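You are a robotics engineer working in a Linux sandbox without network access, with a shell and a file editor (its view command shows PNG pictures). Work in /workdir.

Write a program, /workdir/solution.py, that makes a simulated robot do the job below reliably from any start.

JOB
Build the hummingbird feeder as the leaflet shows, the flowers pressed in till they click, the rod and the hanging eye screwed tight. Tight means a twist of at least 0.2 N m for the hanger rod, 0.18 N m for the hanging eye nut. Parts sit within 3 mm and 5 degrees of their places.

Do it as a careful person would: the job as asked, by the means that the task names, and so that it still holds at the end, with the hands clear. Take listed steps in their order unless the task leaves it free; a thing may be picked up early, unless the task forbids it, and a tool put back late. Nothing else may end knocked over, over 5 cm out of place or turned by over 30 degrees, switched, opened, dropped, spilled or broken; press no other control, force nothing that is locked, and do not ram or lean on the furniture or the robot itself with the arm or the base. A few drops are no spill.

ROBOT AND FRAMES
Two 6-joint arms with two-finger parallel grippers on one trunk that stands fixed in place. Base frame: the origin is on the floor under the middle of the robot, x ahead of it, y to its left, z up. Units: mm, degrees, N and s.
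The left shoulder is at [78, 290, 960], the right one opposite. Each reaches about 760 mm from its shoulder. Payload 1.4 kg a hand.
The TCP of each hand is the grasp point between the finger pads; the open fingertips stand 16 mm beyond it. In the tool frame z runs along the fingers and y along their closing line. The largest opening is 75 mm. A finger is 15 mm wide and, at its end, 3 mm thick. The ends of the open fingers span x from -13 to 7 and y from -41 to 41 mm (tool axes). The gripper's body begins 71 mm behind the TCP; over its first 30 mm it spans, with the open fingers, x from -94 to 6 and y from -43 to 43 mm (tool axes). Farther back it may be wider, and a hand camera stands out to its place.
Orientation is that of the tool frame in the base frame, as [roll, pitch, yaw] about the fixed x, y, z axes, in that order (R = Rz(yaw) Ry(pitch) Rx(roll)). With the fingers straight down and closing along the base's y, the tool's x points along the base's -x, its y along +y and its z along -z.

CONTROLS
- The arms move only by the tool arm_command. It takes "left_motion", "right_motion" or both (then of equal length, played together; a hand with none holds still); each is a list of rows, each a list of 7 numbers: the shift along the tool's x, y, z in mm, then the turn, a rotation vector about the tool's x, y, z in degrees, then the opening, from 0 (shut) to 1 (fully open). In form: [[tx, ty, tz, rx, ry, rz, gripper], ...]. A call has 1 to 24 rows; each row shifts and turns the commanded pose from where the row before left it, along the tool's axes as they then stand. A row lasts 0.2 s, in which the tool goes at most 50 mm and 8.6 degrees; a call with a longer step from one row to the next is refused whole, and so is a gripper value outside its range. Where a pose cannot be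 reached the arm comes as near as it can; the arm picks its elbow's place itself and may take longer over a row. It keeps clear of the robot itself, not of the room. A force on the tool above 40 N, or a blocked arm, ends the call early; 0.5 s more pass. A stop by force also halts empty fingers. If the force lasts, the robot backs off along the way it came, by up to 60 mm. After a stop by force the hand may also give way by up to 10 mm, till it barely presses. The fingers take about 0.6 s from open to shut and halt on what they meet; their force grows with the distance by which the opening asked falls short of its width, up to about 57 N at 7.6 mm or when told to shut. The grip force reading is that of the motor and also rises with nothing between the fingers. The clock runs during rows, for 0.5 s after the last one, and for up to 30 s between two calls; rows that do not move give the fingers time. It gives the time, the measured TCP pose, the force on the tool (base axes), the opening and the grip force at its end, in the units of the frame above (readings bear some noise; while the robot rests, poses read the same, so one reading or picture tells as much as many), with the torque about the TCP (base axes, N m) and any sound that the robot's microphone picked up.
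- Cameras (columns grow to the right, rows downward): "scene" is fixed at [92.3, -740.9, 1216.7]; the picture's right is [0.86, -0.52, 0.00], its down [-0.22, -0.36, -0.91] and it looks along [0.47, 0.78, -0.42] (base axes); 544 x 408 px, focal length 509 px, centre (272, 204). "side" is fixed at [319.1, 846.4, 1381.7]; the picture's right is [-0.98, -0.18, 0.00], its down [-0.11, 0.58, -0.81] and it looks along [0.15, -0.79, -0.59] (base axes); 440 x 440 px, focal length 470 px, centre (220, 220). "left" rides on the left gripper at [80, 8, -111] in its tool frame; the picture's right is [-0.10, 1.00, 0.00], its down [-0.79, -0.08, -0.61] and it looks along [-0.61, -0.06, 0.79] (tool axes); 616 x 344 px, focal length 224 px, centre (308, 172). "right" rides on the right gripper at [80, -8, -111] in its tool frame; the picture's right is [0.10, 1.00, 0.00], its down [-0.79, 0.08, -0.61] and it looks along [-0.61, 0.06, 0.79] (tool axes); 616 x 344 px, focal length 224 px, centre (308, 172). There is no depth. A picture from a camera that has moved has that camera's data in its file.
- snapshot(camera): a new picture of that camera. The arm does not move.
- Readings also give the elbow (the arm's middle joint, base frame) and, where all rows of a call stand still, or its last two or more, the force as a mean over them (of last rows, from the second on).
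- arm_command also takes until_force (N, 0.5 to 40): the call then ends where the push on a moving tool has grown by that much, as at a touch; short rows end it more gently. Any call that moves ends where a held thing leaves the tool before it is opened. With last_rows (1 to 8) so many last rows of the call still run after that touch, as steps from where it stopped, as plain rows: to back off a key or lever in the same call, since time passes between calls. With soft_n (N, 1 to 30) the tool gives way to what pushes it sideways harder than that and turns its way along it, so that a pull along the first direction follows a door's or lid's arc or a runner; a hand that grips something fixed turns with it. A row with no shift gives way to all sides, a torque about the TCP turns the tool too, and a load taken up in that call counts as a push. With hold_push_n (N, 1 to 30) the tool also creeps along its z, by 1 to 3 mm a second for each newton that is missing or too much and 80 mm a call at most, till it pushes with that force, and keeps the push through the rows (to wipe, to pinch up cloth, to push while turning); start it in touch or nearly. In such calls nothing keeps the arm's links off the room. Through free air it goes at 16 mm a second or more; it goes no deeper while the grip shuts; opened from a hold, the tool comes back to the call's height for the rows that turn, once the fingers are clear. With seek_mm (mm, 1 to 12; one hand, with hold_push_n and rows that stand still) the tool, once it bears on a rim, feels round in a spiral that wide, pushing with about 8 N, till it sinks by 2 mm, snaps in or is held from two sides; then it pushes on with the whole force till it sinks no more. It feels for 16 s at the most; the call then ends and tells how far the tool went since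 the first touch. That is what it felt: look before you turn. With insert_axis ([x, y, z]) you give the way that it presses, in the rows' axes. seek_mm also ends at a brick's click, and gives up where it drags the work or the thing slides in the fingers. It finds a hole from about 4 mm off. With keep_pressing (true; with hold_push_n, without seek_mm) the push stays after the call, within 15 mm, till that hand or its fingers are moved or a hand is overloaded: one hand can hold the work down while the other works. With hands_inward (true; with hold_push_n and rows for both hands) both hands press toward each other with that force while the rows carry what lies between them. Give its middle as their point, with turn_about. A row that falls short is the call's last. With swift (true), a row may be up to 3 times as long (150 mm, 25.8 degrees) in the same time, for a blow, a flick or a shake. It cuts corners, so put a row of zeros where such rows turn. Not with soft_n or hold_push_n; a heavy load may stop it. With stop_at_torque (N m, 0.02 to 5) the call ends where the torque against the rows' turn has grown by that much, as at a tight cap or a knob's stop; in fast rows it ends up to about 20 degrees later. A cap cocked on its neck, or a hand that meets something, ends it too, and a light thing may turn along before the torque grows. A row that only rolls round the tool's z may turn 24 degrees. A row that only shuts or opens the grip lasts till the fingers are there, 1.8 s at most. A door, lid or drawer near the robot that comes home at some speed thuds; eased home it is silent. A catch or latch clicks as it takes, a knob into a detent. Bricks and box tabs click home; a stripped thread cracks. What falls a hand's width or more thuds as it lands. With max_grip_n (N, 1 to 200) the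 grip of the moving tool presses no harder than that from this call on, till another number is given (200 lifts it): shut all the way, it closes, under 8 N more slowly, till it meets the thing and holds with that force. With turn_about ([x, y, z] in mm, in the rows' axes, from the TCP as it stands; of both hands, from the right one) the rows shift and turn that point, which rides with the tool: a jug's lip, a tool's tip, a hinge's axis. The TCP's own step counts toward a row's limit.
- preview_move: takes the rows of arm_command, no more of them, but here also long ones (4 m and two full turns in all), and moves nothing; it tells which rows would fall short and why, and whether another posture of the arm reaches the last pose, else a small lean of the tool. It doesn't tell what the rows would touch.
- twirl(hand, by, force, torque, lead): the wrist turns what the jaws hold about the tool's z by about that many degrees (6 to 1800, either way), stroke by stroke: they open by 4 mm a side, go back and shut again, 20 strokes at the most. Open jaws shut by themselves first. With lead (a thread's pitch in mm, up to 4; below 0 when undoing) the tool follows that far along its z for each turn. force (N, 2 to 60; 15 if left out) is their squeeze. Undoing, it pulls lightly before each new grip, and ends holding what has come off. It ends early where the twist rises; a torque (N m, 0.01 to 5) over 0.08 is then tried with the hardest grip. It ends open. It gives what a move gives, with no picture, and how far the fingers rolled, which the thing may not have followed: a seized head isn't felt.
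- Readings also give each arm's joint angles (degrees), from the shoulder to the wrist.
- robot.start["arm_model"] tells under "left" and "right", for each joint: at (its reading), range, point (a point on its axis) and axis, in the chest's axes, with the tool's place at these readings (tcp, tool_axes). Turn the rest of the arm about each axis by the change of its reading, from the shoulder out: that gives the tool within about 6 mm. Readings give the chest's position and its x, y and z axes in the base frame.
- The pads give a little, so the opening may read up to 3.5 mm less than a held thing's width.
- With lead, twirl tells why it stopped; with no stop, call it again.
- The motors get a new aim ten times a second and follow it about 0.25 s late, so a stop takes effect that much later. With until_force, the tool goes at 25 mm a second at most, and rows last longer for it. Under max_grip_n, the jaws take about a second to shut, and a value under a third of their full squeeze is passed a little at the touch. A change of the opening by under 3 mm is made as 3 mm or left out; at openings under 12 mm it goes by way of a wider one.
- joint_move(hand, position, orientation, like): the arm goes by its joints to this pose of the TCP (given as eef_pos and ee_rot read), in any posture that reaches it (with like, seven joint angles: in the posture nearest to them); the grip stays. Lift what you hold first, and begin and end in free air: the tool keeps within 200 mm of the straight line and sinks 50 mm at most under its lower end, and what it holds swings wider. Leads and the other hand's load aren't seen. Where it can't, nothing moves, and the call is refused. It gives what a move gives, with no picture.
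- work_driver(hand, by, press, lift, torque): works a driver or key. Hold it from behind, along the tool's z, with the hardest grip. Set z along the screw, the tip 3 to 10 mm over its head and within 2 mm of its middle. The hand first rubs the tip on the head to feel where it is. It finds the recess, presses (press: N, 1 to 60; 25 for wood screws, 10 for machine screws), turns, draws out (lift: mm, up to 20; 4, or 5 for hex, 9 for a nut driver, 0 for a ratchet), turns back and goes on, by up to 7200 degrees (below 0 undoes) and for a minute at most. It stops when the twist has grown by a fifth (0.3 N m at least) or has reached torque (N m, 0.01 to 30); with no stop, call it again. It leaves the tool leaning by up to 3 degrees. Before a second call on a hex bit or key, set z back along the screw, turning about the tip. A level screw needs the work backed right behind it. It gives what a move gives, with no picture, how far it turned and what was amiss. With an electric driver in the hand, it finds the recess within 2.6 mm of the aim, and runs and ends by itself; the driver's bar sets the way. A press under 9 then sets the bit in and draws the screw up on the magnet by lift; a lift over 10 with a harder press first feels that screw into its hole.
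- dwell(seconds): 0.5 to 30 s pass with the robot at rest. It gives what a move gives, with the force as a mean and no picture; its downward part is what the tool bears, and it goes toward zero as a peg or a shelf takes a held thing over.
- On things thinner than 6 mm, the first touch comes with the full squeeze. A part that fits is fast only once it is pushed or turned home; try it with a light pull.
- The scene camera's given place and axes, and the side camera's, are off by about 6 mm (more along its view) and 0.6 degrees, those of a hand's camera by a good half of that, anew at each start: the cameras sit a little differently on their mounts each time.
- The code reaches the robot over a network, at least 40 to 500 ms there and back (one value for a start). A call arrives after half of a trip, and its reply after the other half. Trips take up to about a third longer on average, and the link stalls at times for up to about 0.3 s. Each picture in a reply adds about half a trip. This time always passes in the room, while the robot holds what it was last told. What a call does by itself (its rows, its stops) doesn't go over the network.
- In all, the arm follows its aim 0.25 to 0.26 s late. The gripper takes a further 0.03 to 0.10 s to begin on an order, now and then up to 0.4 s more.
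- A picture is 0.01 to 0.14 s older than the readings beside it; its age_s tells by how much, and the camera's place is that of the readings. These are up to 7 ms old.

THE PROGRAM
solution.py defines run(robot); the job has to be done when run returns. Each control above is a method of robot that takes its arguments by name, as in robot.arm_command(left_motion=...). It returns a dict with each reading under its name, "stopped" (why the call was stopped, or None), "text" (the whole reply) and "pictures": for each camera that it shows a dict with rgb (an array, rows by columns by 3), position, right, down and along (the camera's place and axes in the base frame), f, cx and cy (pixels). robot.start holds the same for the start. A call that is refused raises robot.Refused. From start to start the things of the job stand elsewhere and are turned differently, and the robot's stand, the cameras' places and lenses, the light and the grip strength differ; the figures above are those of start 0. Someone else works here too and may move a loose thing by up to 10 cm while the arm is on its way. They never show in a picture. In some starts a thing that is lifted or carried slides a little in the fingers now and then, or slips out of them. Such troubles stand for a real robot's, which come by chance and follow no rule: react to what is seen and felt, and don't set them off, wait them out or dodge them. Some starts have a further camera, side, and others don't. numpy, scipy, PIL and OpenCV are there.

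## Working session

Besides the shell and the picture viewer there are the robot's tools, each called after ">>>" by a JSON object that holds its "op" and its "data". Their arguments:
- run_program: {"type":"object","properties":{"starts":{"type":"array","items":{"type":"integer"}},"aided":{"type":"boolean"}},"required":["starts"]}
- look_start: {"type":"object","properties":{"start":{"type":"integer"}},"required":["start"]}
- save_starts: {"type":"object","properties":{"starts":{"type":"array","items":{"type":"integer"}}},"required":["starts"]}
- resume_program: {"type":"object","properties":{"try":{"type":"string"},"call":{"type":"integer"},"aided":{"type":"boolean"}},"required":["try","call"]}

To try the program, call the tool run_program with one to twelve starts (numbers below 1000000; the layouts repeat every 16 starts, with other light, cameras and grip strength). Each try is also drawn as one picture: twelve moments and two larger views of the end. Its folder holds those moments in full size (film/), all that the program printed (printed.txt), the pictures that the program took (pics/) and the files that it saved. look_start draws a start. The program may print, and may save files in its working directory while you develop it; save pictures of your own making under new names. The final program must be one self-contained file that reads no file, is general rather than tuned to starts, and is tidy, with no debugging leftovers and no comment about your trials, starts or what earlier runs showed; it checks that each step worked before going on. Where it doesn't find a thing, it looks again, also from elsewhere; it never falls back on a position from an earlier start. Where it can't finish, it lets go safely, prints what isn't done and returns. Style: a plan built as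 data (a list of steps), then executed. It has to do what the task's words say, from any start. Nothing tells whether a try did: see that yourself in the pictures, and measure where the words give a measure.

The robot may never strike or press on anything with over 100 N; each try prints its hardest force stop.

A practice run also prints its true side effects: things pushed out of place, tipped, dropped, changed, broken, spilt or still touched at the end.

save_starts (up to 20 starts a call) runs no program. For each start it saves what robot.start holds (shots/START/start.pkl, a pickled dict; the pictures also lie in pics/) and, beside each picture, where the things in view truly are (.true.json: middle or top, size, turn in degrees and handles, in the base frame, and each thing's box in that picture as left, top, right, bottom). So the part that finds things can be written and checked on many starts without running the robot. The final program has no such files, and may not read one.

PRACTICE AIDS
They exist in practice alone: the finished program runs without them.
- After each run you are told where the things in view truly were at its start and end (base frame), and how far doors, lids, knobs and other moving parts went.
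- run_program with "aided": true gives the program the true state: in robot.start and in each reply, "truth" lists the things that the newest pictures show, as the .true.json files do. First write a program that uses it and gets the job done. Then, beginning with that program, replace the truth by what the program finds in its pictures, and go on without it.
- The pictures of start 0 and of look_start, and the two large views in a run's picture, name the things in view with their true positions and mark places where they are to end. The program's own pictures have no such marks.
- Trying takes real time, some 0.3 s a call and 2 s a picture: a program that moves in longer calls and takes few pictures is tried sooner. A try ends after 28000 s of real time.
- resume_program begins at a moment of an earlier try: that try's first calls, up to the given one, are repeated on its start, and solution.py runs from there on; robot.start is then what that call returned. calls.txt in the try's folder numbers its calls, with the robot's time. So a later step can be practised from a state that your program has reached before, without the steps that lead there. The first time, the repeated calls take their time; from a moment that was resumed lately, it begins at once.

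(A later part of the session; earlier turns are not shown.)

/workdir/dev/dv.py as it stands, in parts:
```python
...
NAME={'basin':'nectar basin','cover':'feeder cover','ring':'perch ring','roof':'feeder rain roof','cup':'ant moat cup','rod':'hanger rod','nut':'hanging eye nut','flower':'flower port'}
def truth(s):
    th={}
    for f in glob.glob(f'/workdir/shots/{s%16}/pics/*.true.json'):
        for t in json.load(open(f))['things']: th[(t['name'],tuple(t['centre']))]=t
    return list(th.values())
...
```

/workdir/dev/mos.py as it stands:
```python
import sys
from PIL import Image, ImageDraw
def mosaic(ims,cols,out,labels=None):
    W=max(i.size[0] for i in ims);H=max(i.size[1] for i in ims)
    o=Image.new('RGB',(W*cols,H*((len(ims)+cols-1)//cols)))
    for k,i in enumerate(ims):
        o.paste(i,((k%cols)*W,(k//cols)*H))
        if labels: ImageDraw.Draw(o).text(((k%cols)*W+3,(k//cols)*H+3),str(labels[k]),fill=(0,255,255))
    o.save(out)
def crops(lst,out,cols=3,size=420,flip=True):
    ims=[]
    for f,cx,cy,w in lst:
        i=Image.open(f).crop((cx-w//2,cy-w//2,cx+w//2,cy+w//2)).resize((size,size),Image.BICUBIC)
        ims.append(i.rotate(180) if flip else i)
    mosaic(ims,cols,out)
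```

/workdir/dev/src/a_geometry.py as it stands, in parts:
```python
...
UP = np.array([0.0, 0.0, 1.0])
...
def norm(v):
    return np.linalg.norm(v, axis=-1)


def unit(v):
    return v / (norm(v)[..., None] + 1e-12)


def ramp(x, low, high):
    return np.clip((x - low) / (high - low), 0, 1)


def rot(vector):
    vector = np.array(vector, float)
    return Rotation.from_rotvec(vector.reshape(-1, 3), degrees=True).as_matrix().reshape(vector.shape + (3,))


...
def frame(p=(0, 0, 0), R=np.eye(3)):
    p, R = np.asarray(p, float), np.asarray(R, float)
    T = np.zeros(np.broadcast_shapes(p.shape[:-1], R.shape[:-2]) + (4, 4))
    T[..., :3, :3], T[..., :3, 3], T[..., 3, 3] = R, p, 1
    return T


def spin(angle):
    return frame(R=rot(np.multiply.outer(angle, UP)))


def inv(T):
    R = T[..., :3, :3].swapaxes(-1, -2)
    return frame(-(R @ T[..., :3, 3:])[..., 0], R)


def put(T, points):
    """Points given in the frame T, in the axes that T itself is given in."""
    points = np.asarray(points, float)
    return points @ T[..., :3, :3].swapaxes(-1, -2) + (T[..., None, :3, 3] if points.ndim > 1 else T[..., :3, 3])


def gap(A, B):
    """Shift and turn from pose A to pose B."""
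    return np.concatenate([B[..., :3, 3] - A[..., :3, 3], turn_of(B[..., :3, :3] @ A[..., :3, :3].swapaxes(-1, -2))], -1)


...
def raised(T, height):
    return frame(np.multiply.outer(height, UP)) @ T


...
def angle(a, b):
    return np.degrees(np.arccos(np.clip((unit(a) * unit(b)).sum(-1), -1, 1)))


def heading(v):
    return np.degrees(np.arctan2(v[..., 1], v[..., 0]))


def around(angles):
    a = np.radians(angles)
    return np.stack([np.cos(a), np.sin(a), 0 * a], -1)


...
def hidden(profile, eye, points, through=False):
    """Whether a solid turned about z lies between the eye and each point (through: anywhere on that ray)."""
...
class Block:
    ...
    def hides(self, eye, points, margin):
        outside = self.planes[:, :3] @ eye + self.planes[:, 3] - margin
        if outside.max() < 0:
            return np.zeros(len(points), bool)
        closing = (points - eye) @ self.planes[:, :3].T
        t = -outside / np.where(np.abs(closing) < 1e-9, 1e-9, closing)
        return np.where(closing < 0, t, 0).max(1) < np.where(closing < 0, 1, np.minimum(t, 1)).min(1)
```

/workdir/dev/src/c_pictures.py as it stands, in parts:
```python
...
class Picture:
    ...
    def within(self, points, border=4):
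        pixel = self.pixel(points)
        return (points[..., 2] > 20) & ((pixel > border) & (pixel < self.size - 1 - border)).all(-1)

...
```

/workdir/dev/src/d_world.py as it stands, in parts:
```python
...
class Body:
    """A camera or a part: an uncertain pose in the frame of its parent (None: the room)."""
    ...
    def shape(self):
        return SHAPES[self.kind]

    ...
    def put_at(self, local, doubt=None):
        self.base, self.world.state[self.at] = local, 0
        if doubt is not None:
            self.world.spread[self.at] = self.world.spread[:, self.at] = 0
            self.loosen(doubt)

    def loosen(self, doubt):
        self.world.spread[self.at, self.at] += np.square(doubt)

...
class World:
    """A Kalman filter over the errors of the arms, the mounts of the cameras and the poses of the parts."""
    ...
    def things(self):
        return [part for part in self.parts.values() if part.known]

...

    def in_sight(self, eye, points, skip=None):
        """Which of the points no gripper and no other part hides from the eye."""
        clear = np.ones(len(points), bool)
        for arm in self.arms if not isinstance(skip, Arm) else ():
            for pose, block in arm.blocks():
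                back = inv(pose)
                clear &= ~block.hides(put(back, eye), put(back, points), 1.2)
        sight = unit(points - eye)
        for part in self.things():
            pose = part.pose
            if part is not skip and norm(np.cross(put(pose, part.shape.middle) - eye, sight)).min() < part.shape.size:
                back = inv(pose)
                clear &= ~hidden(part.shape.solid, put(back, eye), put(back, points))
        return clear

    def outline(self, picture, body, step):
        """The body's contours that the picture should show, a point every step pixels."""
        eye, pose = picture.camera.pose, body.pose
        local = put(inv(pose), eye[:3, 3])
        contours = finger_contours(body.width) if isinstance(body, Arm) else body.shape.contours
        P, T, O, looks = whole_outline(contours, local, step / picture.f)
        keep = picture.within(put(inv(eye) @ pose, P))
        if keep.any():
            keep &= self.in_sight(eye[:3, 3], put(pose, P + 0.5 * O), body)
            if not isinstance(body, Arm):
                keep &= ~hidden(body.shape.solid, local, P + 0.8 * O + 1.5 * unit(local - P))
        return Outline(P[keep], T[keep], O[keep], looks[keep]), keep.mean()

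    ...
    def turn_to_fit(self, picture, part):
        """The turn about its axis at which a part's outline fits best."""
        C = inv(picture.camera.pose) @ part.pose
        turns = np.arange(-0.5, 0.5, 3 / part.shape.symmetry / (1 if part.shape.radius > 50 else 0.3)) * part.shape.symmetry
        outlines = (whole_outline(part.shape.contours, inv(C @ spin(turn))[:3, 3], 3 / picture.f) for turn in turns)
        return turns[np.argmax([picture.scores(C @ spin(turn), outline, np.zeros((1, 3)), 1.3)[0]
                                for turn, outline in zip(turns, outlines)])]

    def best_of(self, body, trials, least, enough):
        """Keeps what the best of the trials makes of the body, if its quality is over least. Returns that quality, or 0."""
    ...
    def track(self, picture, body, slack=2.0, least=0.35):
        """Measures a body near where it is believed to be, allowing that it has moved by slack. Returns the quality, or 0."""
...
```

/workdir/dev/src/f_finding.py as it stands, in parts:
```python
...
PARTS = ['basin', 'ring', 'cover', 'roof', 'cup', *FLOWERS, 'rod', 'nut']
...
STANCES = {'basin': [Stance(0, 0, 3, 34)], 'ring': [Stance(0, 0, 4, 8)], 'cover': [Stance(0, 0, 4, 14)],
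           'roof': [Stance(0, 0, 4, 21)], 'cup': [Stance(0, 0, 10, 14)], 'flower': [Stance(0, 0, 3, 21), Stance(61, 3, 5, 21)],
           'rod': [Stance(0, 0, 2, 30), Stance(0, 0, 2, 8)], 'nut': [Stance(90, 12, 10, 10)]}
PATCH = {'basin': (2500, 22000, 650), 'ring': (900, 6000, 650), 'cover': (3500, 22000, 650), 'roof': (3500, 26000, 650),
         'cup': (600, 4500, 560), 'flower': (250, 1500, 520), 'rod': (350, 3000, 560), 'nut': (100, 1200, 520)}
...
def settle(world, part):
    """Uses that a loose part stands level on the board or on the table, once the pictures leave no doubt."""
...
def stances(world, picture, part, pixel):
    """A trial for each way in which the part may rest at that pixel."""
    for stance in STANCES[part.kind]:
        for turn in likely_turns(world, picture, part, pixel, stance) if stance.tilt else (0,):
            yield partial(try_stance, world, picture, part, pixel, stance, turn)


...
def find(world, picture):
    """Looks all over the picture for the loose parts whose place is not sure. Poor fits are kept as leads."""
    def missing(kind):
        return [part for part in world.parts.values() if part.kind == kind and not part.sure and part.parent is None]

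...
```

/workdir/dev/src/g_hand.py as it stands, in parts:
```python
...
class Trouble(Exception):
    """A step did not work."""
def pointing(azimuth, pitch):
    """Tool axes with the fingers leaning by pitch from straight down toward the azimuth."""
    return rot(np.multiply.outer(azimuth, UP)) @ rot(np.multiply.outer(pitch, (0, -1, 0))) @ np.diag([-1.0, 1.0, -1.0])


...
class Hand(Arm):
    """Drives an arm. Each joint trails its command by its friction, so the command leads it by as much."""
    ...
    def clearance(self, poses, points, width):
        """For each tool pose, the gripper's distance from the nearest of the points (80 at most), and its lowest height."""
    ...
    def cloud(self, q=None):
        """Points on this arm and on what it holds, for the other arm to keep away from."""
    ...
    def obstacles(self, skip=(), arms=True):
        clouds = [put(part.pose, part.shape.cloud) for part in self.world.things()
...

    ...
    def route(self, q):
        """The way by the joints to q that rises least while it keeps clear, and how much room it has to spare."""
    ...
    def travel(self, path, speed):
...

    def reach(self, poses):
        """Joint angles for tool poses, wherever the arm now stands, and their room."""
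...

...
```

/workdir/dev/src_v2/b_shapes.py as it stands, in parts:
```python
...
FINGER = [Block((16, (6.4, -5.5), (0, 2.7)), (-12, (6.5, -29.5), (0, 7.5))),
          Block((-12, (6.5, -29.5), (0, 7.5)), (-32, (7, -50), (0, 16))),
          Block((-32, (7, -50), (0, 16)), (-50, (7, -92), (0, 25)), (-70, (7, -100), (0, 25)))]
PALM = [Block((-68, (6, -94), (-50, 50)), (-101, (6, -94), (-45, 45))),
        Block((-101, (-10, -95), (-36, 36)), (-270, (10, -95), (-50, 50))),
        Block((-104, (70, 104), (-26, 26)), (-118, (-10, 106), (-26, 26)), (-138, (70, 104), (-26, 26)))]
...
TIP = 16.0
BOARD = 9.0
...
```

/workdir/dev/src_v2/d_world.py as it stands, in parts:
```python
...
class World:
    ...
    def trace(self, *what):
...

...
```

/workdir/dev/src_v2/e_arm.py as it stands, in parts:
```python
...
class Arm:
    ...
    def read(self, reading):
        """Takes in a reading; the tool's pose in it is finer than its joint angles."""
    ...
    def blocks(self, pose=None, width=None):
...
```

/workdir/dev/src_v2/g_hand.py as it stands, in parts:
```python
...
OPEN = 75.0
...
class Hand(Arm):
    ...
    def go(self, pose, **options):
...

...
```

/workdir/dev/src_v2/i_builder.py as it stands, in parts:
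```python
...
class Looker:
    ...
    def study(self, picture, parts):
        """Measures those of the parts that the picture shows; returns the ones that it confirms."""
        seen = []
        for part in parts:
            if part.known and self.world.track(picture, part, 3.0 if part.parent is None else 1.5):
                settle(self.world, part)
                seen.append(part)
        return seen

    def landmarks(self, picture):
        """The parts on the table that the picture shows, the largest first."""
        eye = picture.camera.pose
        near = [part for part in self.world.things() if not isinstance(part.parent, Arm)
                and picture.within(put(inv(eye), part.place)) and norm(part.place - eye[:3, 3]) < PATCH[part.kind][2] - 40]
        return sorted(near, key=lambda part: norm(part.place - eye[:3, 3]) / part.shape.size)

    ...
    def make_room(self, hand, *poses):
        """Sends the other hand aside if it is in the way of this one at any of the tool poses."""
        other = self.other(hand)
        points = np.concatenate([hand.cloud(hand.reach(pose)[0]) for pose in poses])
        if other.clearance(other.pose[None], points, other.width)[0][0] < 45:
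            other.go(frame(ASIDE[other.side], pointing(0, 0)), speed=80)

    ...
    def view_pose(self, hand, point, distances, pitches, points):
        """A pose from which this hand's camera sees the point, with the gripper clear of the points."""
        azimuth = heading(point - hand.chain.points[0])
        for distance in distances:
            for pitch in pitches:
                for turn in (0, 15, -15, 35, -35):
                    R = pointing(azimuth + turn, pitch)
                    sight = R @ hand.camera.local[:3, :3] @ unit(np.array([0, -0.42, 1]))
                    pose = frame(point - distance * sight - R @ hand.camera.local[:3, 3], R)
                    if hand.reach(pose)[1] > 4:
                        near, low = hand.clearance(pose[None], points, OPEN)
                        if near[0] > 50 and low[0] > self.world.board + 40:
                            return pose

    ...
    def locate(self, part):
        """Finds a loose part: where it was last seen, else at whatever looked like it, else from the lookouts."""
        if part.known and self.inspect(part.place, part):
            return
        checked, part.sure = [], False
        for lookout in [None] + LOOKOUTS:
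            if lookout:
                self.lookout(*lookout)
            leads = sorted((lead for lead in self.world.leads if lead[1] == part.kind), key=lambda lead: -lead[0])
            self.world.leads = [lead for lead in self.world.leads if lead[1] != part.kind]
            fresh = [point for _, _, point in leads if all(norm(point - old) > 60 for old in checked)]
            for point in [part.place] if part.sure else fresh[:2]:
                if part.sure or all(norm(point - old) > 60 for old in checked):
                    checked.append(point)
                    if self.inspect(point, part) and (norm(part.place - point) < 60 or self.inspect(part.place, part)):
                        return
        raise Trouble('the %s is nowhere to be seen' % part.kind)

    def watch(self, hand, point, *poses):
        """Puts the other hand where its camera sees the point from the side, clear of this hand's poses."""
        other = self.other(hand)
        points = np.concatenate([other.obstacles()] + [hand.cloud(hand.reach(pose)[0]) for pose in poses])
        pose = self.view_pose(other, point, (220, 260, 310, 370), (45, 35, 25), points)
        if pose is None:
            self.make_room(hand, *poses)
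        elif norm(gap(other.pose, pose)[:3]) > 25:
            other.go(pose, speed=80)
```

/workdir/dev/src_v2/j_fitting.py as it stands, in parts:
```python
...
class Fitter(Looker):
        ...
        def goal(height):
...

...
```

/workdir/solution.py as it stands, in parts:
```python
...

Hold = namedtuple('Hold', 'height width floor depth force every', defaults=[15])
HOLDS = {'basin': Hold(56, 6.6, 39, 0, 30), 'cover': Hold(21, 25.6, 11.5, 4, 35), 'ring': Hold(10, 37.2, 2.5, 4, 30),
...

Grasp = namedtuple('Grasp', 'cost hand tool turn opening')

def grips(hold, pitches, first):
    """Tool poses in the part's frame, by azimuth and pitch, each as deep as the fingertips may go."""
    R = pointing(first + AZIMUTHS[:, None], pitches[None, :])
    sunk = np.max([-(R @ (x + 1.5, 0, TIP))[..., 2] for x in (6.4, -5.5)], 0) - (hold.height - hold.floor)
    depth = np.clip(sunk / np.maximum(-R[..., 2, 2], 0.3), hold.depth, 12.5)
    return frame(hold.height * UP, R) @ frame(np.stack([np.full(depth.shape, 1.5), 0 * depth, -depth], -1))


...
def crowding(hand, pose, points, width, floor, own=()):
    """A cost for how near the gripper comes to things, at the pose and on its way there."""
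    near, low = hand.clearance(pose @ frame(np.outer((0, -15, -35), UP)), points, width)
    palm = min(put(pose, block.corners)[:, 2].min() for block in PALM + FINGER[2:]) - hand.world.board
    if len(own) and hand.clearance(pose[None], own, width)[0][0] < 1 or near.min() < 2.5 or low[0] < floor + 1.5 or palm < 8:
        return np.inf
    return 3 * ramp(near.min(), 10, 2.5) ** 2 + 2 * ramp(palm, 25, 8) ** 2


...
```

```bash
cd /workdir/dev; cat fake.py dv.py core.py t3.py; ls ../runs | tail -30; ls ../shots; nproc; free -g
```

```text
from dv import *
class Fake:
    Refused=RuntimeError
    def __init__(s,n):
        s.start=pickle.load(open(f'/workdir/shots/{n}/start.pkl','rb')); s.k={h:Chain(s.start,h) for h in ('left','right')}; s.q={h:k.zero.copy() for h,k in s.k.items()}; s.T={h:k.tool for h,k in s.k.items()}; s.c=dict(s.q); s.t=0; s.w={h:75. for h in s.k}; s.b=None
    def reading(s):
        r=dict(time=s.t,stopped=None,text='',truth=[])
        for h,k in s.k.items():
            T=k.links(s.q[h])[0]; r.update({h+'_eef_pos':T[:3,3],h+'_ee_rot':Rotation.from_matrix(T[:3,:3]).as_euler('xyz',degrees=True),h+'_joint angles':np.insert(s.q[h],2,0),h+'_grip_width':s.w[h],h+'_contact_force':[0,0,0],h+'_ft_torque':[0,0,0],h+'_finger_force':0})
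        return r
    def arm_command(s,**kw):
        for h,k in s.k.items():
            for row in kw.get(h+'_motion',[]):
                assert norm(np.array(row[:3]))<(150 if kw.get('swift') else 50) and norm(np.array(row[3:6]))<(25.8 if kw.get('swift') else 8.6),row
                s.T[h]=s.T[h]@frame(row[:3],rot(row[3:6])); s.c[h]=k.solve(s.T[h],s.c[h])[0]; s.q[h]=np.clip(s.q[h],s.c[h]-SAG-FRICTION,s.c[h]-SAG+FRICTION); s.t+=.2; s.w[h]=row[6]*75
        s.t+=.7; return s.reading()
    def snapshot(s,camera): s.t+=.3; return dict(text='',pictures={camera:s.start['pictures'][camera]})
def placed(n):
    F=Fake(n); b=Builder(F); th=truth(n); fl=[t for t in th if t['name']==NAME['flower']]
    for name,p in b.parts.items():
        ts=fl[int(name[-1])-1:][:1] if p.kind=='flower' else [t for t in th if t['name']==NAME[p.kind]]
        if not ts: continue
        t=ts[0]; R=rot(t['yaw']*UP)@rot((t['tilt'],0,0)); p.put_at(frame(t['centre']-R@p.shape.middle,R),[1]*6); p.known=True
    return F,b
def dry(n,path,show=False):
    """runs an experiment on the kinematic fake, without pictures"""
    import core,os
    F,b=placed(n); os.chdir('/tmp'); g=vars(core); exec(open('/workdir/dev/'+path).read(),g)
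    R=Rec(F); R.b=b; b.robot=R
    for h in b.hands: h.robot=R
    for p in b.parts.values(): p.sure=True
    K=type(b); K.study=lambda s,pic,parts:[p for p in parts if p.known]; K.overview=lambda s,h,picture=None,afresh=None:None
    sf=Hand.set_fingers
    def set_fingers(s,w,force=None):
        if w==0:
            p=min(b.world.things(),key=lambda p:norm(put(p.pose,HOLDS[p.kind].height*UP)-s.pose[:3,3])); w=HOLDS[p.kind].width-1
        return sf(s,w,force)
    Hand.set_fingers=set_fingers; g['fresh']=lambda robot:(R,b); g['resume']=lambda robot,path:(R,b); g['run'](F); Hand.set_fingers=sf
    t=open('/tmp/log.txt').read(); print(t if show else t[-900:] if 'Traceback' in t else f'{n} ok {F.t:.0f}s')
if __name__=='__main__':
    for n in sys.argv[2:]: dry(int(n),sys.argv[1],len(sys.argv)==3 and n.startswith('0'))
from core import *
from mos import *
NAME={'basin':'nectar basin','cover':'feeder cover','ring':'perch ring','roof':'feeder rain roof','cup':'ant moat cup','rod':'hanger rod','nut':'hanging eye nut','flower':'flower port'}
def truth(s):
    th={}
    for f in glob.glob(f'/workdir/shots/{s%16}/pics/*.true.json'):
        for t in json.load(open(f))['things']: th[(t['name'],tuple(t['centre']))]=t
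    return list(th.values())
def errors(w,th):
    G=np.eye(4)
    for it in range(3):
        o={}; X=[]
        for n,p in w.parts.items():
            if not p.known: o[n]=None; continue
            c0=put(p.pose,p.shape.middle); c=put(G,c0); ts=[t for t in th if t['name']==NAME[p.kind]]
            if not ts: continue
            t=min(ts,key=lambda t:norm(c-t['centre'])); o[n]=np.r_[c-t['centre'],angle(p.pose[:3,2],UP)-t['tilt']]
            if p.kind in('basin','ring','cover','rod','roof') and norm(o[n][:2])<50: X.append((c0,t['centre']))
        if len(X)<2: break
        a,b=np.array(X).transpose(1,0,2); u,v=a-a.mean(0),b-b.mean(0); y=np.degrees(np.arctan2(np.cross(u,v)[:,2].sum(),(u*v)[:,:2].sum()))
        G=frame(b.mean(0))@spin(y)@frame(-a.mean(0))
    w.G=G
    return o
def draw(w,pic,bodies=None,k=2,box=None):
    im=cv2.resize((255*(pic.rgb/255)**.75).astype(np.uint8),None,fx=k,fy=k,interpolation=cv2.INTER_CUBIC)
    for b in bodies or w.things():
        o,_=w.outline(pic,b,3)
        for p in pic.pixel(put(inv(pic.camera.pose)@b.pose,o.points)): cv2.circle(im,tuple(((p+.5)*k).astype(int).tolist()),1 if k>2 else 0,(0,255,255),-1)
    im=Image.fromarray(im)
    return im.crop([int(v*k) for v in box]) if box is not None else im
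def world_for(st):
    w=World(); A={h:Arm(w,st,h) for h in ('left','right')}
    for n in PARTS: w.parts[n]=Body(w,None,np.eye(4),[0]*6,n.split()[0])
    return w,A
def entries(run):
    f=open(f'/workdir/runs/{run}/log.pkl','rb')
    while True:
        try: yield pickle.load(f)
        except EOFError: return
class Replay:
    Refused=RuntimeError
    def __init__(s,run): s.it=entries(run); s.start=next(s.it)[3]
    def __getattr__(s,k):
        def call(**kw):
            e=next(s.it); assert e[0]==k,(e[0],k); return e[3]
        return call
def snaps(run):
    for e in entries(run):
        if e[0]=='snapshot' and e[4] is not None:
            b=loads(e[4]); h=getattr(b,e[2]['camera']); yield e[1],b,h,Picture(h.camera,e[3]['pictures'][h.side])
def snap(run,n):
    for e in entries(run):
        if e[0]=='snapshot' and e[4] is not None and e[1]>=n:
            b=loads(e[4]); h=getattr(b,e[2]['camera']); return b,h,Picture(h.camera,e[3]['pictures'][h.side])
def crop(w,pic,point,r,k,bodies=None):
    u=pic.pixel(put(inv(pic.camera.pose),point)); return draw(w,pic,bodies,k=k,box=(*(u-r),*(u+r)))
import glob,os
_d=os.path.dirname(os.path.abspath(__file__))
for _f in sorted(glob.glob(_d+'/src/[a-y]_*.py')): exec(compile(open(_f).read(),_f,'exec'))
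import pickle,time,json,sys
np.set_printoptions(precision=2,suppress=True,linewidth=200)
exec(open(_d+'/devlib.py').read()); np.set_printoptions(precision=2)
from dv import *
from multiprocessing import Pool
ORDER='R0 L0 L2 L3 L1 L4 L0b R2 R3 R1 R4'.split()
def load(run):
    es=list(entries(run)); st=es[0][3]; out={}; last=None; i=0
    for e in es[1:]:
        if e[0]=='arm_command': last=e[3]
        else: out[ORDER[i]]=(last,e[3]['pictures']); i+=1
    return st,out
class Nul(Rec):
    def __init__(s,st): s.start=st
def one(a,verb=False):
    run,seq=a; st,D=load(run); b=Builder(Nul(st)); w=b.world; s=int(run.split('start')[1]); t0=time.process_time(); ims=[]
    if verb: w.trace=lambda part,area,stance,turn,score,fit: print('   try',part.kind,int(area),stance.tilt,turn,round(score,2),int(fit),part.place.round())
    for k in seq:
        r,p=D[k]; h=b.left if k[0]=='L' else b.right; h.note(r); pic=Picture(h.camera,p[h.side]); b.overview(h,pic)
        if verb: ims.append(draw(w,pic,k=1,box=(0,0,616,250))); print(k,[n for n,x in b.parts.items() if not x.sure])
    t=time.process_time()-t0; e=errors(w,truth(s)); v=np.array([x for x in e.values() if x is not None])
    for k,x in e.items():
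        if x is None:
            kind=k.split()[0]; ls=sorted([l for l in w.leads if l[1]==kind],key=lambda l:-l[0]); ts=[t for t in truth(s) if t['name']==NAME[kind] and (kind!='flower' or t['tilt']>30)]
            if ts: print(s,kind,'leads',[(round(float(l[0]),2),int(norm((put(w.G,l[2])-ts[0]['centre'])[:2]))) for l in ls[:5]])
    if verb: mosaic(ims[:6],2,'/tmp/c.png')
    return f"{s} {t:.1f}s miss {[k for k,x in e.items() if x is None]} rms {np.sqrt(np.median(v**2,0)).round(1)} bad { {k:x.round().astype(int).tolist() for k,x in e.items() if x is not None and (np.abs(x)>[6,6,6,12]).any()} }"
if __name__=='__main__':
    seq=sys.argv[1].split(','); runs=sorted(os.path.basename(p) for p in glob.glob('/workdir/runs/01[01]_*'))
    if len(sys.argv)>2: print(one(([r for r in runs if r.endswith('start'+sys.argv[2])][0],seq),True))
    else:
        for o in Pool(2).imap(one,[(r,seq) for r in runs]): print(o)
010_start100
010_start101
010_start102
010_start103
010_start104
010_start105
010_start106
010_start107
010_start108
010_start109
010_start110
010_start111
011_start112
011_start113
011_start114
011_start115
011_start119
011_start123
011_start127
011_start131
012_start3
012_start4
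013_start3
013_start4
014_start1
014_start14
014_start3
014_start4
014_start6
014_start7
0
1
10
11
12
13
14
15
2
3
4
5
6
7
8
9
2
               total        used        free      shared  buff/cache   available
Mem:               3           0           3           0           0           3
Swap:              0           0           0
```

View /workdir/start0/pics/000_scene.png

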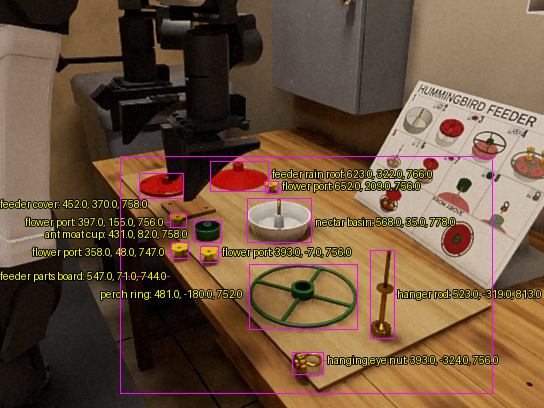

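```bash
cd /workdir/dev; grep -n "def go" -A28 src_v2/g_hand.py; python3 - <<'E'
from dv import *
for s in range(16):
    th=truth(s); b=[t for t in th if t['name']==NAME['basin']][0]
    print(s,'basin',b['centre'][:2],' '.join(f"{k[:3]}{np.round(t['centre'][:2]).astype(int).tolist()}{'T' if t['tilt']>20 and k!='nut' else ''}" for k in ('cover','ring','roof','cup','rod','nut','flower') for t in th if t['name']==NAME[k]).replace(', ',','))
print([t for t in truth(0) if 'board' in t['name']], set(t['name'] for s in range(16) for t in truth(s)))
E
```

```text
168:    def go(self, pose, **options):
169-        q, room = self.reach(pose)
170-        if room < -2:
171-            raise Trouble('the %s arm does not reach' % self.side)
172-        return self.travel(q, **options)
173-
174-    def outside(self, pose, distance=45):
175-        """A pose that the arm reaches, from which the open fingers slide straight to this one."""
176-        slants = np.radians([0, 25, -25, 50, -50, 75, -75])
177-        poses = pose @ frame(distance * np.c_[np.sin(slants), 0 * slants, -np.cos(slants)])
178-        room = np.where(poses[:, 2, 3] > pose[2, 3] - 1, self.reach(poses)[1], -200)
179-        return poses[np.minimum(room, 3).argmax()]
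180-
181-    def set_fingers(self, width, force=None):
182-        self.grip = float(np.clip(width / OPEN, 0, 1))
183-        return self.send([self.command], **({'max_grip_n': force} if force else {}))
184-
185-    def sway(self, point):
186-        """How a point of the tool moves for each degree of each joint."""
187-        return (lever(point - self.pose[:3, 3]) @ self.kinematics()[1])[:3]
188-
189-    def approach(self, goal, point):
190-        """Goes to a pose close by so that a point of the tool arrives within tenths of a millimetre.
191-
192-        The joints stick and slip, but alike each time. So they all back off upward and come again,
193-        with the command corrected by what they missed before.
194-        """
195-        q, sway = self.solve(goal)[0], self.sway(point)
196-        way, along = np.where(sway[2] > 0.5, -1.0, 1.0), unit(sway[:, 1])
0 basin [568.0, 35.0] cov[452,370] rin[481,-180] roo[623,322] cup[431,82] rod[523,-319] nut[393,-324] flo[397,155] flo[393,-7] flo[358,48] flo[652,209]
1 basin [437.0, 224.0] cov[409,525] rin[412,40] roo[625,478] cup[595,78] rod[465,-166] nut[533,-198] flo[600,199] flo[312,304] flo[552,320] flo[639,263]
2 basin [476.0, 197.0] cov[450,481] rin[559,-58] roo[621,432] cup[406,5] rod[517,-209] nut[398,-214] flo[354,240] flo[357,145] flo[646,307] flo[600,190]
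3 basin [475.0, 63.0] cov[448,320] rin[468,-230] roo[657,137] cup[621,-136] rod[508,-370] nut[375,-401] flo[355,175]T flo[380,-62] flo[468,200] flo[675,1]
4 basin [478.0, 170.0] cov[448,470] rin[430,-46] roo[660,364] cup[620,45] rod[508,-220] nut[536,-270] flo[635,189] flo[358,98] flo[377,278] flo[468,290]
5 basin [428.0, 220.0] cov[360,494] rin[533,-19] roo[568,470] cup[312,81]T rod[458,-170] nut[554,-168] flo[328,219] flo[612,219] flo[541,320] flo[332,316]
6 basin [555.0, 68.0] cov[461,381] rin[564,-163] roo[718,303] cup[390,11] rod[515,-310] nut[441,-94] flo[431,81] flo[522,253] flo[480,261] flo[586,310]
7 basin [478.0, 73.0] cov[412,358] rin[474,-177] roo[672,272] cup[589,18] rod[517,-316] nut[407,-364] flo[382,131] flo[590,77] flo[449,158]T flo[486,-33]
8 basin [478.0, 170.0] cov[448,470] rin[584,-70] roo[679,353] cup[413,60] rod[508,-220] nut[413,-281] flo[614,185] flo[362,163] flo[593,237] flo[360,346]
9 basin [486.0, 74.0] cov[456,374] rin[476,-176] roo[706,252] cup[452,-29] rod[516,-316] nut[590,-339] flo[382,92] flo[363,238] flo[553,259] flo[666,-39]
10 basin [479.0, 215.0] cov[451,528] rin[448,-46] roo[659,358] cup[628,161] rod[511,-175] nut[568,-218] flo[578,530] flo[378,234] flo[524,394] flo[585,60]
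11 basin [491.0, 180.0] cov[441,445] rin[602,-55] roo[611,397] cup[433,-67] rod[511,-244] nut[396,-260] flo[611,180] flo[382,229] flo[616,280] flo[357,-43]T
12 basin [474.0, 179.0] cov[451,480] rin[459,-70] roo[720,426] cup[620,33] rod[496,-211] nut[483,85] flo[590,224] flo[360,202] flo[640,295] flo[518,358]
13 basin [499.0, 85.0] cov[409,343] rin[456,-216] roo[659,268] cup[401,-76] rod[496,-356] nut[453,-347] flo[634,75] flo[395,15] flo[541,-71] flo[481,-84]
14 basin [468.0, -18.0] cov[448,320] rin[468,-230] roo[694,240] cup[609,-23] rod[508,-370] nut[449,-412] flo[605,84] flo[377,181] flo[511,206] flo[662,106]
15 basin [518.0, 234.0] cov[438,505] rin[493,-49] roo[681,466] cup[500,91] rod[518,-183] nut[354,-94] flo[415,194] flo[631,161] flo[656,333] flo[585,90]
[{'name': 'feeder parts board', 'centre': [547.0, 71.0, 744.0], 'size': [860.0, 340.0, 18.0], 'yaw': -89.0, 'tilt': 0, 'foot_top_z': [735.0, 753.0], 'box': [29, 80, 541, 272]}] {'perch ring', 'feeder parts board', 'nectar basin', 'ant moat cup', 'hanging eye nut', 'flower port', 'feeder rain roof', 'hanger rod', 'feeder cover'}
```

```bash
cd /workdir/dev; grep -n "def travel" -B1 -A22 src_v2/g_hand.py | head -40; python3 - <<'E'
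from dv import *
for s in range(16):
    print(s,[(t['name'][:10],t['centre'],t['tilt']) for t in truth(s) if t['tilt']>2 and 'nut' not in t['name']], [(t['centre'],t['tilt'],t['yaw']) for t in truth(s) if 'nut' in t['name']])
E
```

```text
131-
132:    def travel(self, q, speed=60, **options):
133-        """Goes by the joints to q, rising over whatever is in the way."""
134-        points, u, self.bias = self.obstacles(), np.linspace(0, 1, 25)[:, None], np.zeros(6)
135-        ends = self.room_along(np.array([self.q, q]), points)
136-        best = None
137-        for height in (0, 4, 8, 13, 19, 26):
138-            wait = min(0.25, height / 60)
139-            across = ramp(u, wait / 2, 1 - wait / 2)
140-            hump = np.sin(np.pi / 2 * np.minimum(ramp(u, 0, 0.35), ramp(u, 1, 0.65)))
141-            path = self.q + (q - self.q) * (3 * across ** 2 - 2 * across ** 3 if height else u) + height * hump * LIFT
142-            path = np.clip(path, np.minimum(self.chain.limits[0] + 3, np.minimum(self.q, q)),
143-                           np.maximum(self.chain.limits[1] - 3, np.maximum(self.q, q)))
144-            tool = self.pose_at(path)[:, :3, 3]
145-            wanted = np.minimum(25, np.minimum(ends[0] - 2 + 0.25 * norm(tool - tool[0]), ends[1] - 2 + 0.25 * norm(tool - tool[-1])))
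146-            spare = (self.room_along(path, points) - wanted).min()
147-            if best is None or spare > best[0]:
148-                best = spare, path
149-            if spare > 0:
150-                break
151-        if best[0] < -12:
152-            raise Trouble('no free way for the %s arm' % self.side)
153-        length = np.r_[0, np.cumsum(np.abs(np.diff(best[1], axis=0) * (1.2, 1.2, 1, 0.8, 0.7, 0.55)).max(1) + 1e-9)]
154-        stations = eased(int(6 * length[-1] / speed + 0.5 * np.sqrt(length[-1])) + 1)[:, 0] * length[-1]
0 [] [([393.0, -324.0, 756.0], 90, 82.0)]
1 [] [([533.0, -198.0, 756.0], 90, -107.0)]
2 [] [([398.0, -214.0, 756.0], 90, -170.0)]
3 [('flower por', [355.0, 175.0, 743.0], 61)] [([375.0, -401.0, 756.0], 90, 124.0)]
4 [] [([536.0, -270.0, 747.0], 90, 136.0)]
5 [('ant moat c', [312.0, 81.0, 757.0], 21)] [([554.0, -168.0, 756.0], 90, 161.0)]
6 [] [([441.0, -94.0, 756.0], 90, 74.0)]
7 [('flower por', [449.0, 158.0, 752.0], 61)] [([407.0, -364.0, 747.0], 90, 131.0)]
8 [] [([413.0, -281.0, 747.0], 90, -74.0)]
9 [] [([590.0, -339.0, 756.0], 90, 153.0)]
10 [] [([568.0, -218.0, 747.0], 90, -177.0)]
11 [('flower por', [357.0, -43.0, 744.0], 61)] [([396.0, -260.0, 756.0], 90, -9.0)]
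12 [('feeder rai', [720.0, 426.0, 765.0], 6)] [([483.0, 85.0, 756.0], 90, -169.0)]
13 [] [([453.0, -347.0, 756.0], 90, -1.0)]
14 [] [([449.0, -412.0, 747.0], 90, -178.0)]
15 [] [([354.0, -94.0, 743.0], 112, -70.0)]
```

```bash
cd /workdir/dev; cat > src/h_grasps.py <<'E'


# ---------------------------------------------------------------- choosing grasps

# Where on its axis a part is held and how wide it is there, how low the fingertips may go, how far the TCP
# stays back, how hard the fingers press, and every how many degrees the part offers them a grip.
Hold = namedtuple('Hold', 'height width floor depth force every', defaults=[15])
HOLDS = {'cover': Hold(21, 25.6, 11.5, 4, 35), 'ring': Hold(10, 37.2, 2.5, 4, 30), 'flower': Hold(22, 30.5, 13.5, 5, 42, 60),
         'rod': Hold(106, 5.6, 84, 0, 40), 'roof': Hold(35, 26.8, 26.5, 4, 35), 'cup': Hold(16, 51.5, 3, 3, 20),
         'nut': Hold(8, 26, 2, 8, 40)}
AZIMUTHS = np.arange(24) * 15.0
BACK = frame((0, 0, -50))

# A part is set down at pose, turned by one of turns; it comes from rise above, and is then screwed on by twist.
Goal = namedtuple('Goal', 'pose turns rise twist', defaults=[0])
Grasp = namedtuple('Grasp', 'cost hand tool turn opening')


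def upright(pose):
    return angle(pose[:3, 2], UP) < 30


def tip_height(poses):
    return put(poses, [(6.4, 0, TIP), (-5.5, 0, TIP)])[..., 2].min(-1)


def grips(hold, pitches, first=0.0):
    """Tool poses in the part's frame, by azimuth and pitch, each as deep as the fingertips may go."""
    poses = frame(hold.height * UP, pointing(first + AZIMUTHS[:, None], pitches[None, :])) @ frame((1.5, 0, 0))
    depth = np.clip((hold.floor - tip_height(poses)) / np.maximum(-poses[..., 2, 2], 0.3), hold.depth, 12.5)
    return poses @ frame(-depth[..., None] * UP)


def strain(hand, poses, *further):
    """A cost for each tool pose, infinite unless the arm reaches it and the further poses that belong to it, with some to spare."""
    cost, down = np.full(poses.shape[:-2], np.inf), poses[..., 2, 2] < 0.1
    if down.any():
        q, room = hand.reach(poses[down])
        for pose in (poses, *further):
            pose, good = pose[down][room > 3], room > 3
            if good.any():
                beyond = frame(15 * unit(pose[:, :3, 3] - hand.chain.points[0])) @ pose
                room[good] = np.minimum(room[good], hand.reach(beyond)[1])
        lean = angle(poses[down][:, :3, 2], -UP)
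        cost[down] = np.where(room > 3, 2 * ramp(room, 18, 3) ** 2 + (lean / 35) ** 2 + (q[:, 5] / 110) ** 2 + ((q[:, 4] - 90) / 50) ** 2, np.inf)
    return cost


def placing_strain(hand, goal, tools):
    poses = goal.pose @ tools
    return strain(hand, poses, raised(poses, goal.rise), *([goal.pose @ spin(-goal.twist) @ tools] if goal.twist else []))


def crowding(hand, pose, points, width, floor, own=()):
    """A cost for how near the gripper comes to things, at the pose and on its way there."""
    near, low = hand.clearance(pose @ frame(np.outer((0, -15, -35), UP)), points, width)
    palm = min(put(pose, block.corners)[:, 2].min() for block in PALM + FINGER[2:]) - hand.world.board
    if len(own) and hand.clearance(pose[None], own, width)[0][0] < 1 or near.min() < 2.5 or low[0] < floor + 1.5 or palm < 8:
        return np.inf
    return 3 * ramp(near.min(), 10, 2.5) ** 2 + 2 * ramp(palm, 25, 8) ** 2


def best_grasp(hand, part, pose, goal, others):
    """The best way for a hand to take the part from the pose to the goal, clear of the points in others."""
    hold, floor = HOLDS[part.kind], put(pose, part.shape.cloud)[:, 2].min()
    pitches = np.arange(-30, 56, 7.5) if upright(pose) else np.arange(-100, 101, 7.5)
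    tools = grips(hold, pitches, 0 if upright(pose) else heading(pose[2, :3]))
    tools = tools @ frame(-np.clip(floor + 3 - tip_height(pose @ tools), 0, 10)[..., None] * UP)
    taking, take = pose @ tools, np.full(tools.shape[:2], np.inf)
    offered = (AZIMUTHS[:, None] % (hold.every if upright(pose) else 180) == 0) & (np.abs(taking[..., 2, 1]) < 0.45)
    take[offered] = strain(hand, taking[offered], raised(taking[offered], 35))
    if np.isinf(take.min()):
        return None
    place, steps = np.full(take.shape, np.inf), np.round(np.asarray(goal.turns) / 15).astype(int)
    useful = np.any([np.roll(np.isfinite(take), step, 0) for step in steps], 0)
    place[useful] = placing_strain(hand, goal, tools[useful])
    place += ((pitches - 12) / 45) ** 2 * upright(goal.pose)
    costs = take[:, None] + place[(np.arange(24)[:, None] + steps) % 24]
    own = put(pose, part.shape.cloud[norm(part.shape.cloud[:, :2]) > hold.width / 2 + 3])
    openings, fetching, leaving, best = ((min(OPEN, hold.width + 20), 0), (hold.width + 11, 2.2)), {}, {}, None
    for index in np.argsort(costs, axis=None)[:1500]:
        i, k, j = np.unravel_index(index, costs.shape)
        cost, n = costs[i, k, j], (i + steps[k]) % 24
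        if not np.isfinite(cost) or best and cost > best.cost - 0.1:
            break
        if (i, j) not in fetching:
            fetching[i, j] = min((crowding(hand, taking[i, j], others, width, floor, own) + extra, width) for width, extra in openings)
        if np.isfinite(fetching[i, j][0]) and (n, j) not in leaving:
            leaving[n, j] = crowding(hand, goal.pose @ tools[n, j], others, hold.width + 8, hand.world.board - BOARD)
        cost += fetching[i, j][0] + leaving.get((n, j), 0)
        if np.isfinite(cost) and (best is None or cost < best.cost):
            best = Grasp(cost, hand, tools[i, j], goal.turns[k], fetching[i, j][1])
    return best


def best_turn(hand, goal):
    """The turn at which the hand best sets down what it holds, as that now sits between its fingers."""
    tools, others = spin(np.array(goal.turns)) @ inv(hand.held.local), hand.obstacles(arms=False)
    costs = [cost + min(5, crowding(hand, goal.pose @ tool, others, hand.width + 8, hand.world.board - BOARD)) if cost < np.inf else cost
             for cost, tool in zip(placing_strain(hand, goal, tools), tools)]
    return goal.turns[np.argmin(costs)] if min(costs) < np.inf else None
E
cat > src/i_looking.py <<'E'


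# ---------------------------------------------------------------- looking

# Hand, place of the TCP, azimuth and pitch from which its camera sees a stretch of the table.
LOOKOUTS = [('left', 330, 370, 1000, 5, 0), ('left', 470, 300, 975, 0, 12), ('right', 330, -270, 1000, 0, 0),
            ('right', 470, -200, 975, 8, 12), ('left', 450, 140, 970, -15, 12), ('right', 420, -60, 970, 20, 12),
            ('left', 320, 150, 995, -15, -3), ('right', 460, -380, 970, -8, 12), ('left', 440, 460, 970, 15, 12),
            ('right', 300, -80, 995, 20, -3)]
ASIDE = {'left': (250, 420, 990), 'right': (250, -380, 990)}

# How far a held part may have slid down between the fingers, and by how much it may have swung.
SLIPS = [(0, 0), (0, 11), (0, -11), (7, 0), (15, 0), (23, 0), (-6, 0), (0, 24), (0, -24), (8, 14), (8, -14)]


class Looker:
    """Moves the hands about and keeps track of the parts."""

    def __init__(self, robot):
        self.robot, self.world = robot, World()
        self.left, self.right = self.hands = [Hand(robot, self.world, side) for side in ('left', 'right')]
        self.parts = self.world.parts
        for name in PARTS:
            self.parts[name] = Body(self.world, None, np.eye(4), np.zeros(6), name.split()[0])
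        self.basin = self.parts['basin']

    def other(self, hand):
        return self.right if hand is self.left else self.left

    def built(self):
        """The basin and what is mounted on it, the best marks first."""
        return [part for part in map(self.parts.get, ('ring', 'roof', 'cover', 'rod', 'basin')) if part.fitted or part is self.basin]

    def study(self, picture, parts):
        """Measures those of the parts that the picture shows; returns the ones that it confirms."""
        seen = []
        for part in parts:
            quality = part.known and self.world.track(picture, part, 3.0 if part.parent is None else 1.5)
            if isinstance(part.parent, Arm) and quality < 0.55 and self.world.outline(picture, part, 8)[1] > 0.25:
                quality = self.regain(picture, part, quality) or quality
            if quality:
                settle(self.world, part)
                seen.append(part)
            self.trace('study', picture.camera.parent.side, part.kind, round(float(quality), 2), quiet=True)
        return seen

    def regain(self, picture, part, quality):
        """Looks for a held part along the ways in which it may slide and swing between the fingers."""
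        local, down = part.local, unit(-part.parent.pose[2, :3] * (1, 0, 1))

        def trial(slide, swing):
            part.put_at(frame(slide * down, rot((0, swing, 0))) @ local, [2.5, 0.5, 3, 1.5, 5, 1.5])
            return self.world.track(picture, part, 0)
        found = self.world.best_of(part, (partial(trial, *slip) for slip in SLIPS), max(0.55, quality + 0.1), 0.72)
        self.trace('regain', part.kind, round(float(quality), 2), round(found, 2), gap(local, part.local))
        return found

    def refind(self, picture):
        """Looks for the whole build farther afield, in case it has been moved or has turned."""
        mark, local = self.built()[0], self.basin.local
        keyed = [part for part in self.built() if part.shape.symmetry]

        def trial(shift):
            self.basin.put_at(frame(shift) @ local, [25, 25, 1, 0.3, 0.3, 0])
            for least in (0.2, 0.5):
                quality = self.world.track(picture, mark, 4, least)
                self.basin.loosen([4, 4, 0, 0, 0, 0])
                if quality and keyed:
                    self.basin.put_at(self.basin.local @ spin(self.world.turn_to_fit(picture, keyed[0])), [4, 4, 1, 0.3, 0.3, 3])
            return quality
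        found = self.world.best_of(self.basin, (partial(trial, shift) for shift in [np.zeros(3), *60 * around(np.arange(6) * 60)]), 0.55, 0.7)
        self.trace('refind', round(found, 2), gap(local, self.basin.local))
        return found

    def landmarks(self, picture):
        """The parts on the table that the picture shows, the largest first."""
        eye = picture.camera.pose
        near = [part for part in self.world.things() if not isinstance(part.parent, Arm)
                and picture.within(put(inv(eye), part.place)) and norm(part.place - eye[:3, 3]) < PATCH[part.kind][2] - 40]
        return sorted(near, key=lambda part: norm(part.place - eye[:3, 3]) / part.shape.size)

    def confirm(self, picture, part):
        """Measures a loose part; where it fits poorly, tries the other ways in which it may rest there."""
        quality = self.world.track(picture, part, 3.0)
        if quality < 0.72 and part.shape.radius < 30 and self.world.outline(picture, part, 8)[1] > 0.45:
            pixel = picture.pixel(put(inv(picture.camera.pose) @ part.pose, STANCES[part.kind][0].seen * UP))
            if self.world.best_of(part, stances(self.world, picture, part, pixel), max(quality, 0.55), 0.78):
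                quality, part.level = 1.0, False
        self.trace('confirm', part.kind, round(float(quality), 2), part.place, angle(part.pose[:3, 2], UP))
        return quality > 0.45

    def overview(self, hand, wanted=None):
        """Checks all that the hand's camera shows against what is believed, and looks for what is missing."""
        picture = hand.picture()
        if hand.width > 40 and not hand.held:
            self.world.track(picture, hand)
        for part in self.landmarks(picture):
            loose = part.parent is None and (part is not self.basin or len(self.built()) == 1)
            if self.confirm(picture, part) if part is wanted and loose else self.study(picture, [part]):
                part.sure = True
                settle(self.world, part)
            elif loose and (part is wanted or self.world.outline(picture, part, 8)[1] > 0.7):
                part.sure = False
        flowers = sorted((part for part in self.world.things() if part.kind == 'flower'),
                         key=lambda part: (part.parent is None, part is not wanted, not part.sure))
        for i, flower in enumerate(flowers):
            if flower.parent is None and any(twin.known and norm(twin.place - flower.place) < 20 for twin in flowers[:i]):
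                flower.known = flower.sure = False
        find(self.world, picture)

    def look(self, hand, *parts):
        return self.study(hand.picture(), parts)

    def measure(self, hand, *parts):
        """Both cameras look at the build and at the parts. Returns those that either of them confirms."""
        marks, pictures = [part for part in self.built() if part not in parts], [eye.picture() for eye in (hand, self.other(hand))]
        seen = [part for picture in pictures for part in self.study(picture, marks)]
        if not seen and any(self.refind(picture) for picture in pictures[::-1]):
            seen = [part for picture in pictures for part in self.study(picture, marks)]
        if not seen:
            self.basin.sure = False
            raise Trouble('the basin is not where it was')
        return seen + [part for picture in pictures for part in self.study(picture, parts)]

    def stand_aside(self, hand):
        self.move(hand, frame(ASIDE[hand.side], pointing(0, 0)), yielding=True)

    def make_room(self, hand, *poses):
        """Sends the other hand aside if it is in the way of this one at any of the tool poses."""
        other = self.other(hand)
        points = np.concatenate([hand.cloud(hand.reach(pose)[0]) for pose in poses])
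        if other.clearance(other.pose[None], points, other.width)[0][0] < 45:
            self.stand_aside(other)

    def move(self, hand, pose, yielding=False):
        """Takes the tool to a pose by a free way. Unless it yields to the other hand, that one makes room."""
        q, room = hand.reach(pose)
        if room < -2:
            raise Trouble('the %s arm does not reach' % hand.side)
        if not yielding:
            self.make_room(hand, pose)
        spare, path = hand.route(q)
        if spare < -5 and not yielding and norm(self.other(hand).pose[:3, 3] - ASIDE[self.other(hand).side]) > 50:
            self.stand_aside(self.other(hand))
            spare, path = hand.route(q)
        if spare < -5:
            spare, path = max((spare, path), hand.detour(q), key=lambda way: way[0])
        self.trace('move', hand.side, pose[:3, 3], angle(pose[:3, 2], -UP), 'spare', spare, quiet=spare > 0)
        if spare < -12:
            raise Trouble('there is no free way for the %s arm' % hand.side)
        hand.travel(path, 60 if hand.held else 80)

    def lookout(self, side, x, y, z, azimuth, pitch):
        """Looks out from there, or from higher up if the build is in the way."""
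        hand = getattr(self, side)
        poses = frame([(x - 0.6 * up, y, z + up) for up in (0, 40, 80, 120)], pointing(azimuth, pitch))
        poses = poses[(hand.clearance(poses, hand.obstacles(arms=False), OPEN)[0] > 30) & (hand.reach(poses)[1] > 0)]
        if len(poses) and not hand.held:
            hand.grip = 1.0
            self.move(hand, poses[0])
            self.overview(hand)

    def survey(self):
        for count, lookout in enumerate(LOOKOUTS):
            if count >= 4 and all(part.sure for part in self.parts.values() if part.shape.radius > 20):
                break
            self.lookout(*lookout)

    def view_pose(self, hand, point, distances, pitches, points, target=None):
        """A pose from which this hand's camera sees the point, with the gripper clear of the points."""
        azimuth, mount = heading(point - hand.chain.points[0]), hand.camera.local
        for distance in distances:
            for pitch in pitches:
                for turn in (0, 15, -15, 35, -35):
                    R = pointing(azimuth + turn, pitch)
                    eye = point - distance * R @ mount[:3, :3] @ unit(np.array([0, -0.42, 1]))
                    pose = frame(eye - R @ mount[:3, 3], R)
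                    if hand.reach(pose)[1] > 4 and (target is None or self.world.past_parts(eye, point[None], target).all()):
                        near, low = hand.clearance(pose[None], points, OPEN)
                        if near[0] > 50 and low[0] > self.world.board + 40:
                            return pose

    def inspect(self, point, part):
        """Looks for the part at a point, from close by, with one hand or else the other."""
        part.sure = False
        for hand in sorted(self.hands, key=lambda hand: norm(point - hand.chain.points[0])):
            pose = self.view_pose(hand, point + 10 * UP, (230, 270, 320, 380), (10, 22, 35, 0), hand.obstacles(arms=False), part)
            if pose is not None and not hand.held:
                hand.grip = 1.0
                self.move(hand, pose)
                self.overview(hand, part)
                break
        return part.sure

    def locate(self, part):
        """Finds a loose part: where it was last seen, else at whatever looked like it, else from the lookouts."""
        if part.known and self.inspect(part.place, part):
            return
        checked = []
        for lookout in [None] + LOOKOUTS:
            if lookout:
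                self.lookout(*lookout)
            leads = sorted((lead for lead in self.world.leads if lead[1] == part.kind), key=lambda lead: -lead[0])
            self.world.leads = [lead for lead in self.world.leads if lead[1] != part.kind]
            fresh = [point for _, _, point in leads if all(norm(point - old) > 60 for old in checked)]
            for point in [part.place] if part.sure else fresh[:2]:
                if part.sure or all(norm(point - old) > 60 for old in checked):
                    checked.append(point)
                    if self.inspect(point, part) and (norm(part.place - point) < 60 or self.inspect(part.place, part)):
                        return
        raise Trouble('the %s is nowhere to be seen' % part.kind)

    def watch(self, hand, point, *poses):
        """Puts the other hand where its camera sees the point from the side, clear of this hand's poses."""
        other = self.other(hand)
        points = np.concatenate([other.obstacles()] + [hand.cloud(hand.reach(pose)[0]) for pose in poses])
        pose = self.view_pose(other, point, (220, 260, 310, 370), (45, 35, 25), points)
        if pose is None:
            self.make_room(hand, *poses)
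        elif norm(gap(other.pose, pose)[:3]) > 25:
            other.grip = 1.0
            self.move(other, pose, yielding=True)
E
rm src/i_builder.py
python3 - <<'E'
import re
p='/workdir/dev/src/d_world.py'; s=open(p).read()
old=s[s.index("    def in_sight("):s.index("    def outline(")]
new='''    def past_parts(self, eye, points, skip):
        """Which of the points no part but skip hides from the eye."""
        clear, sight = np.ones(len(points), bool), unit(points - eye)
        for part in self.things():
            pose = part.pose
            if part is not skip and norm(np.cross(put(pose, part.shape.middle) - eye, sight)).min() < part.shape.size:
                back = inv(pose)
                clear &= ~hidden(part.shape.solid, put(back, eye), put(back, points))
        return clear

    def in_sight(self, eye, points, skip):
        """Which of the points no gripper and no other part hides from the eye."""
        clear = self.past_parts(eye, points, skip)
        for arm in self.arms if not isinstance(skip, Arm) else ():
            for pose, block in arm.blocks():
                back = inv(pose)
                clear &= ~block.hides(put(back, eye), put(back, points), 1.2)
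        return clear

'''
open(p,'w').write(s.replace(old,new))
E
```

```text
(no output)
```

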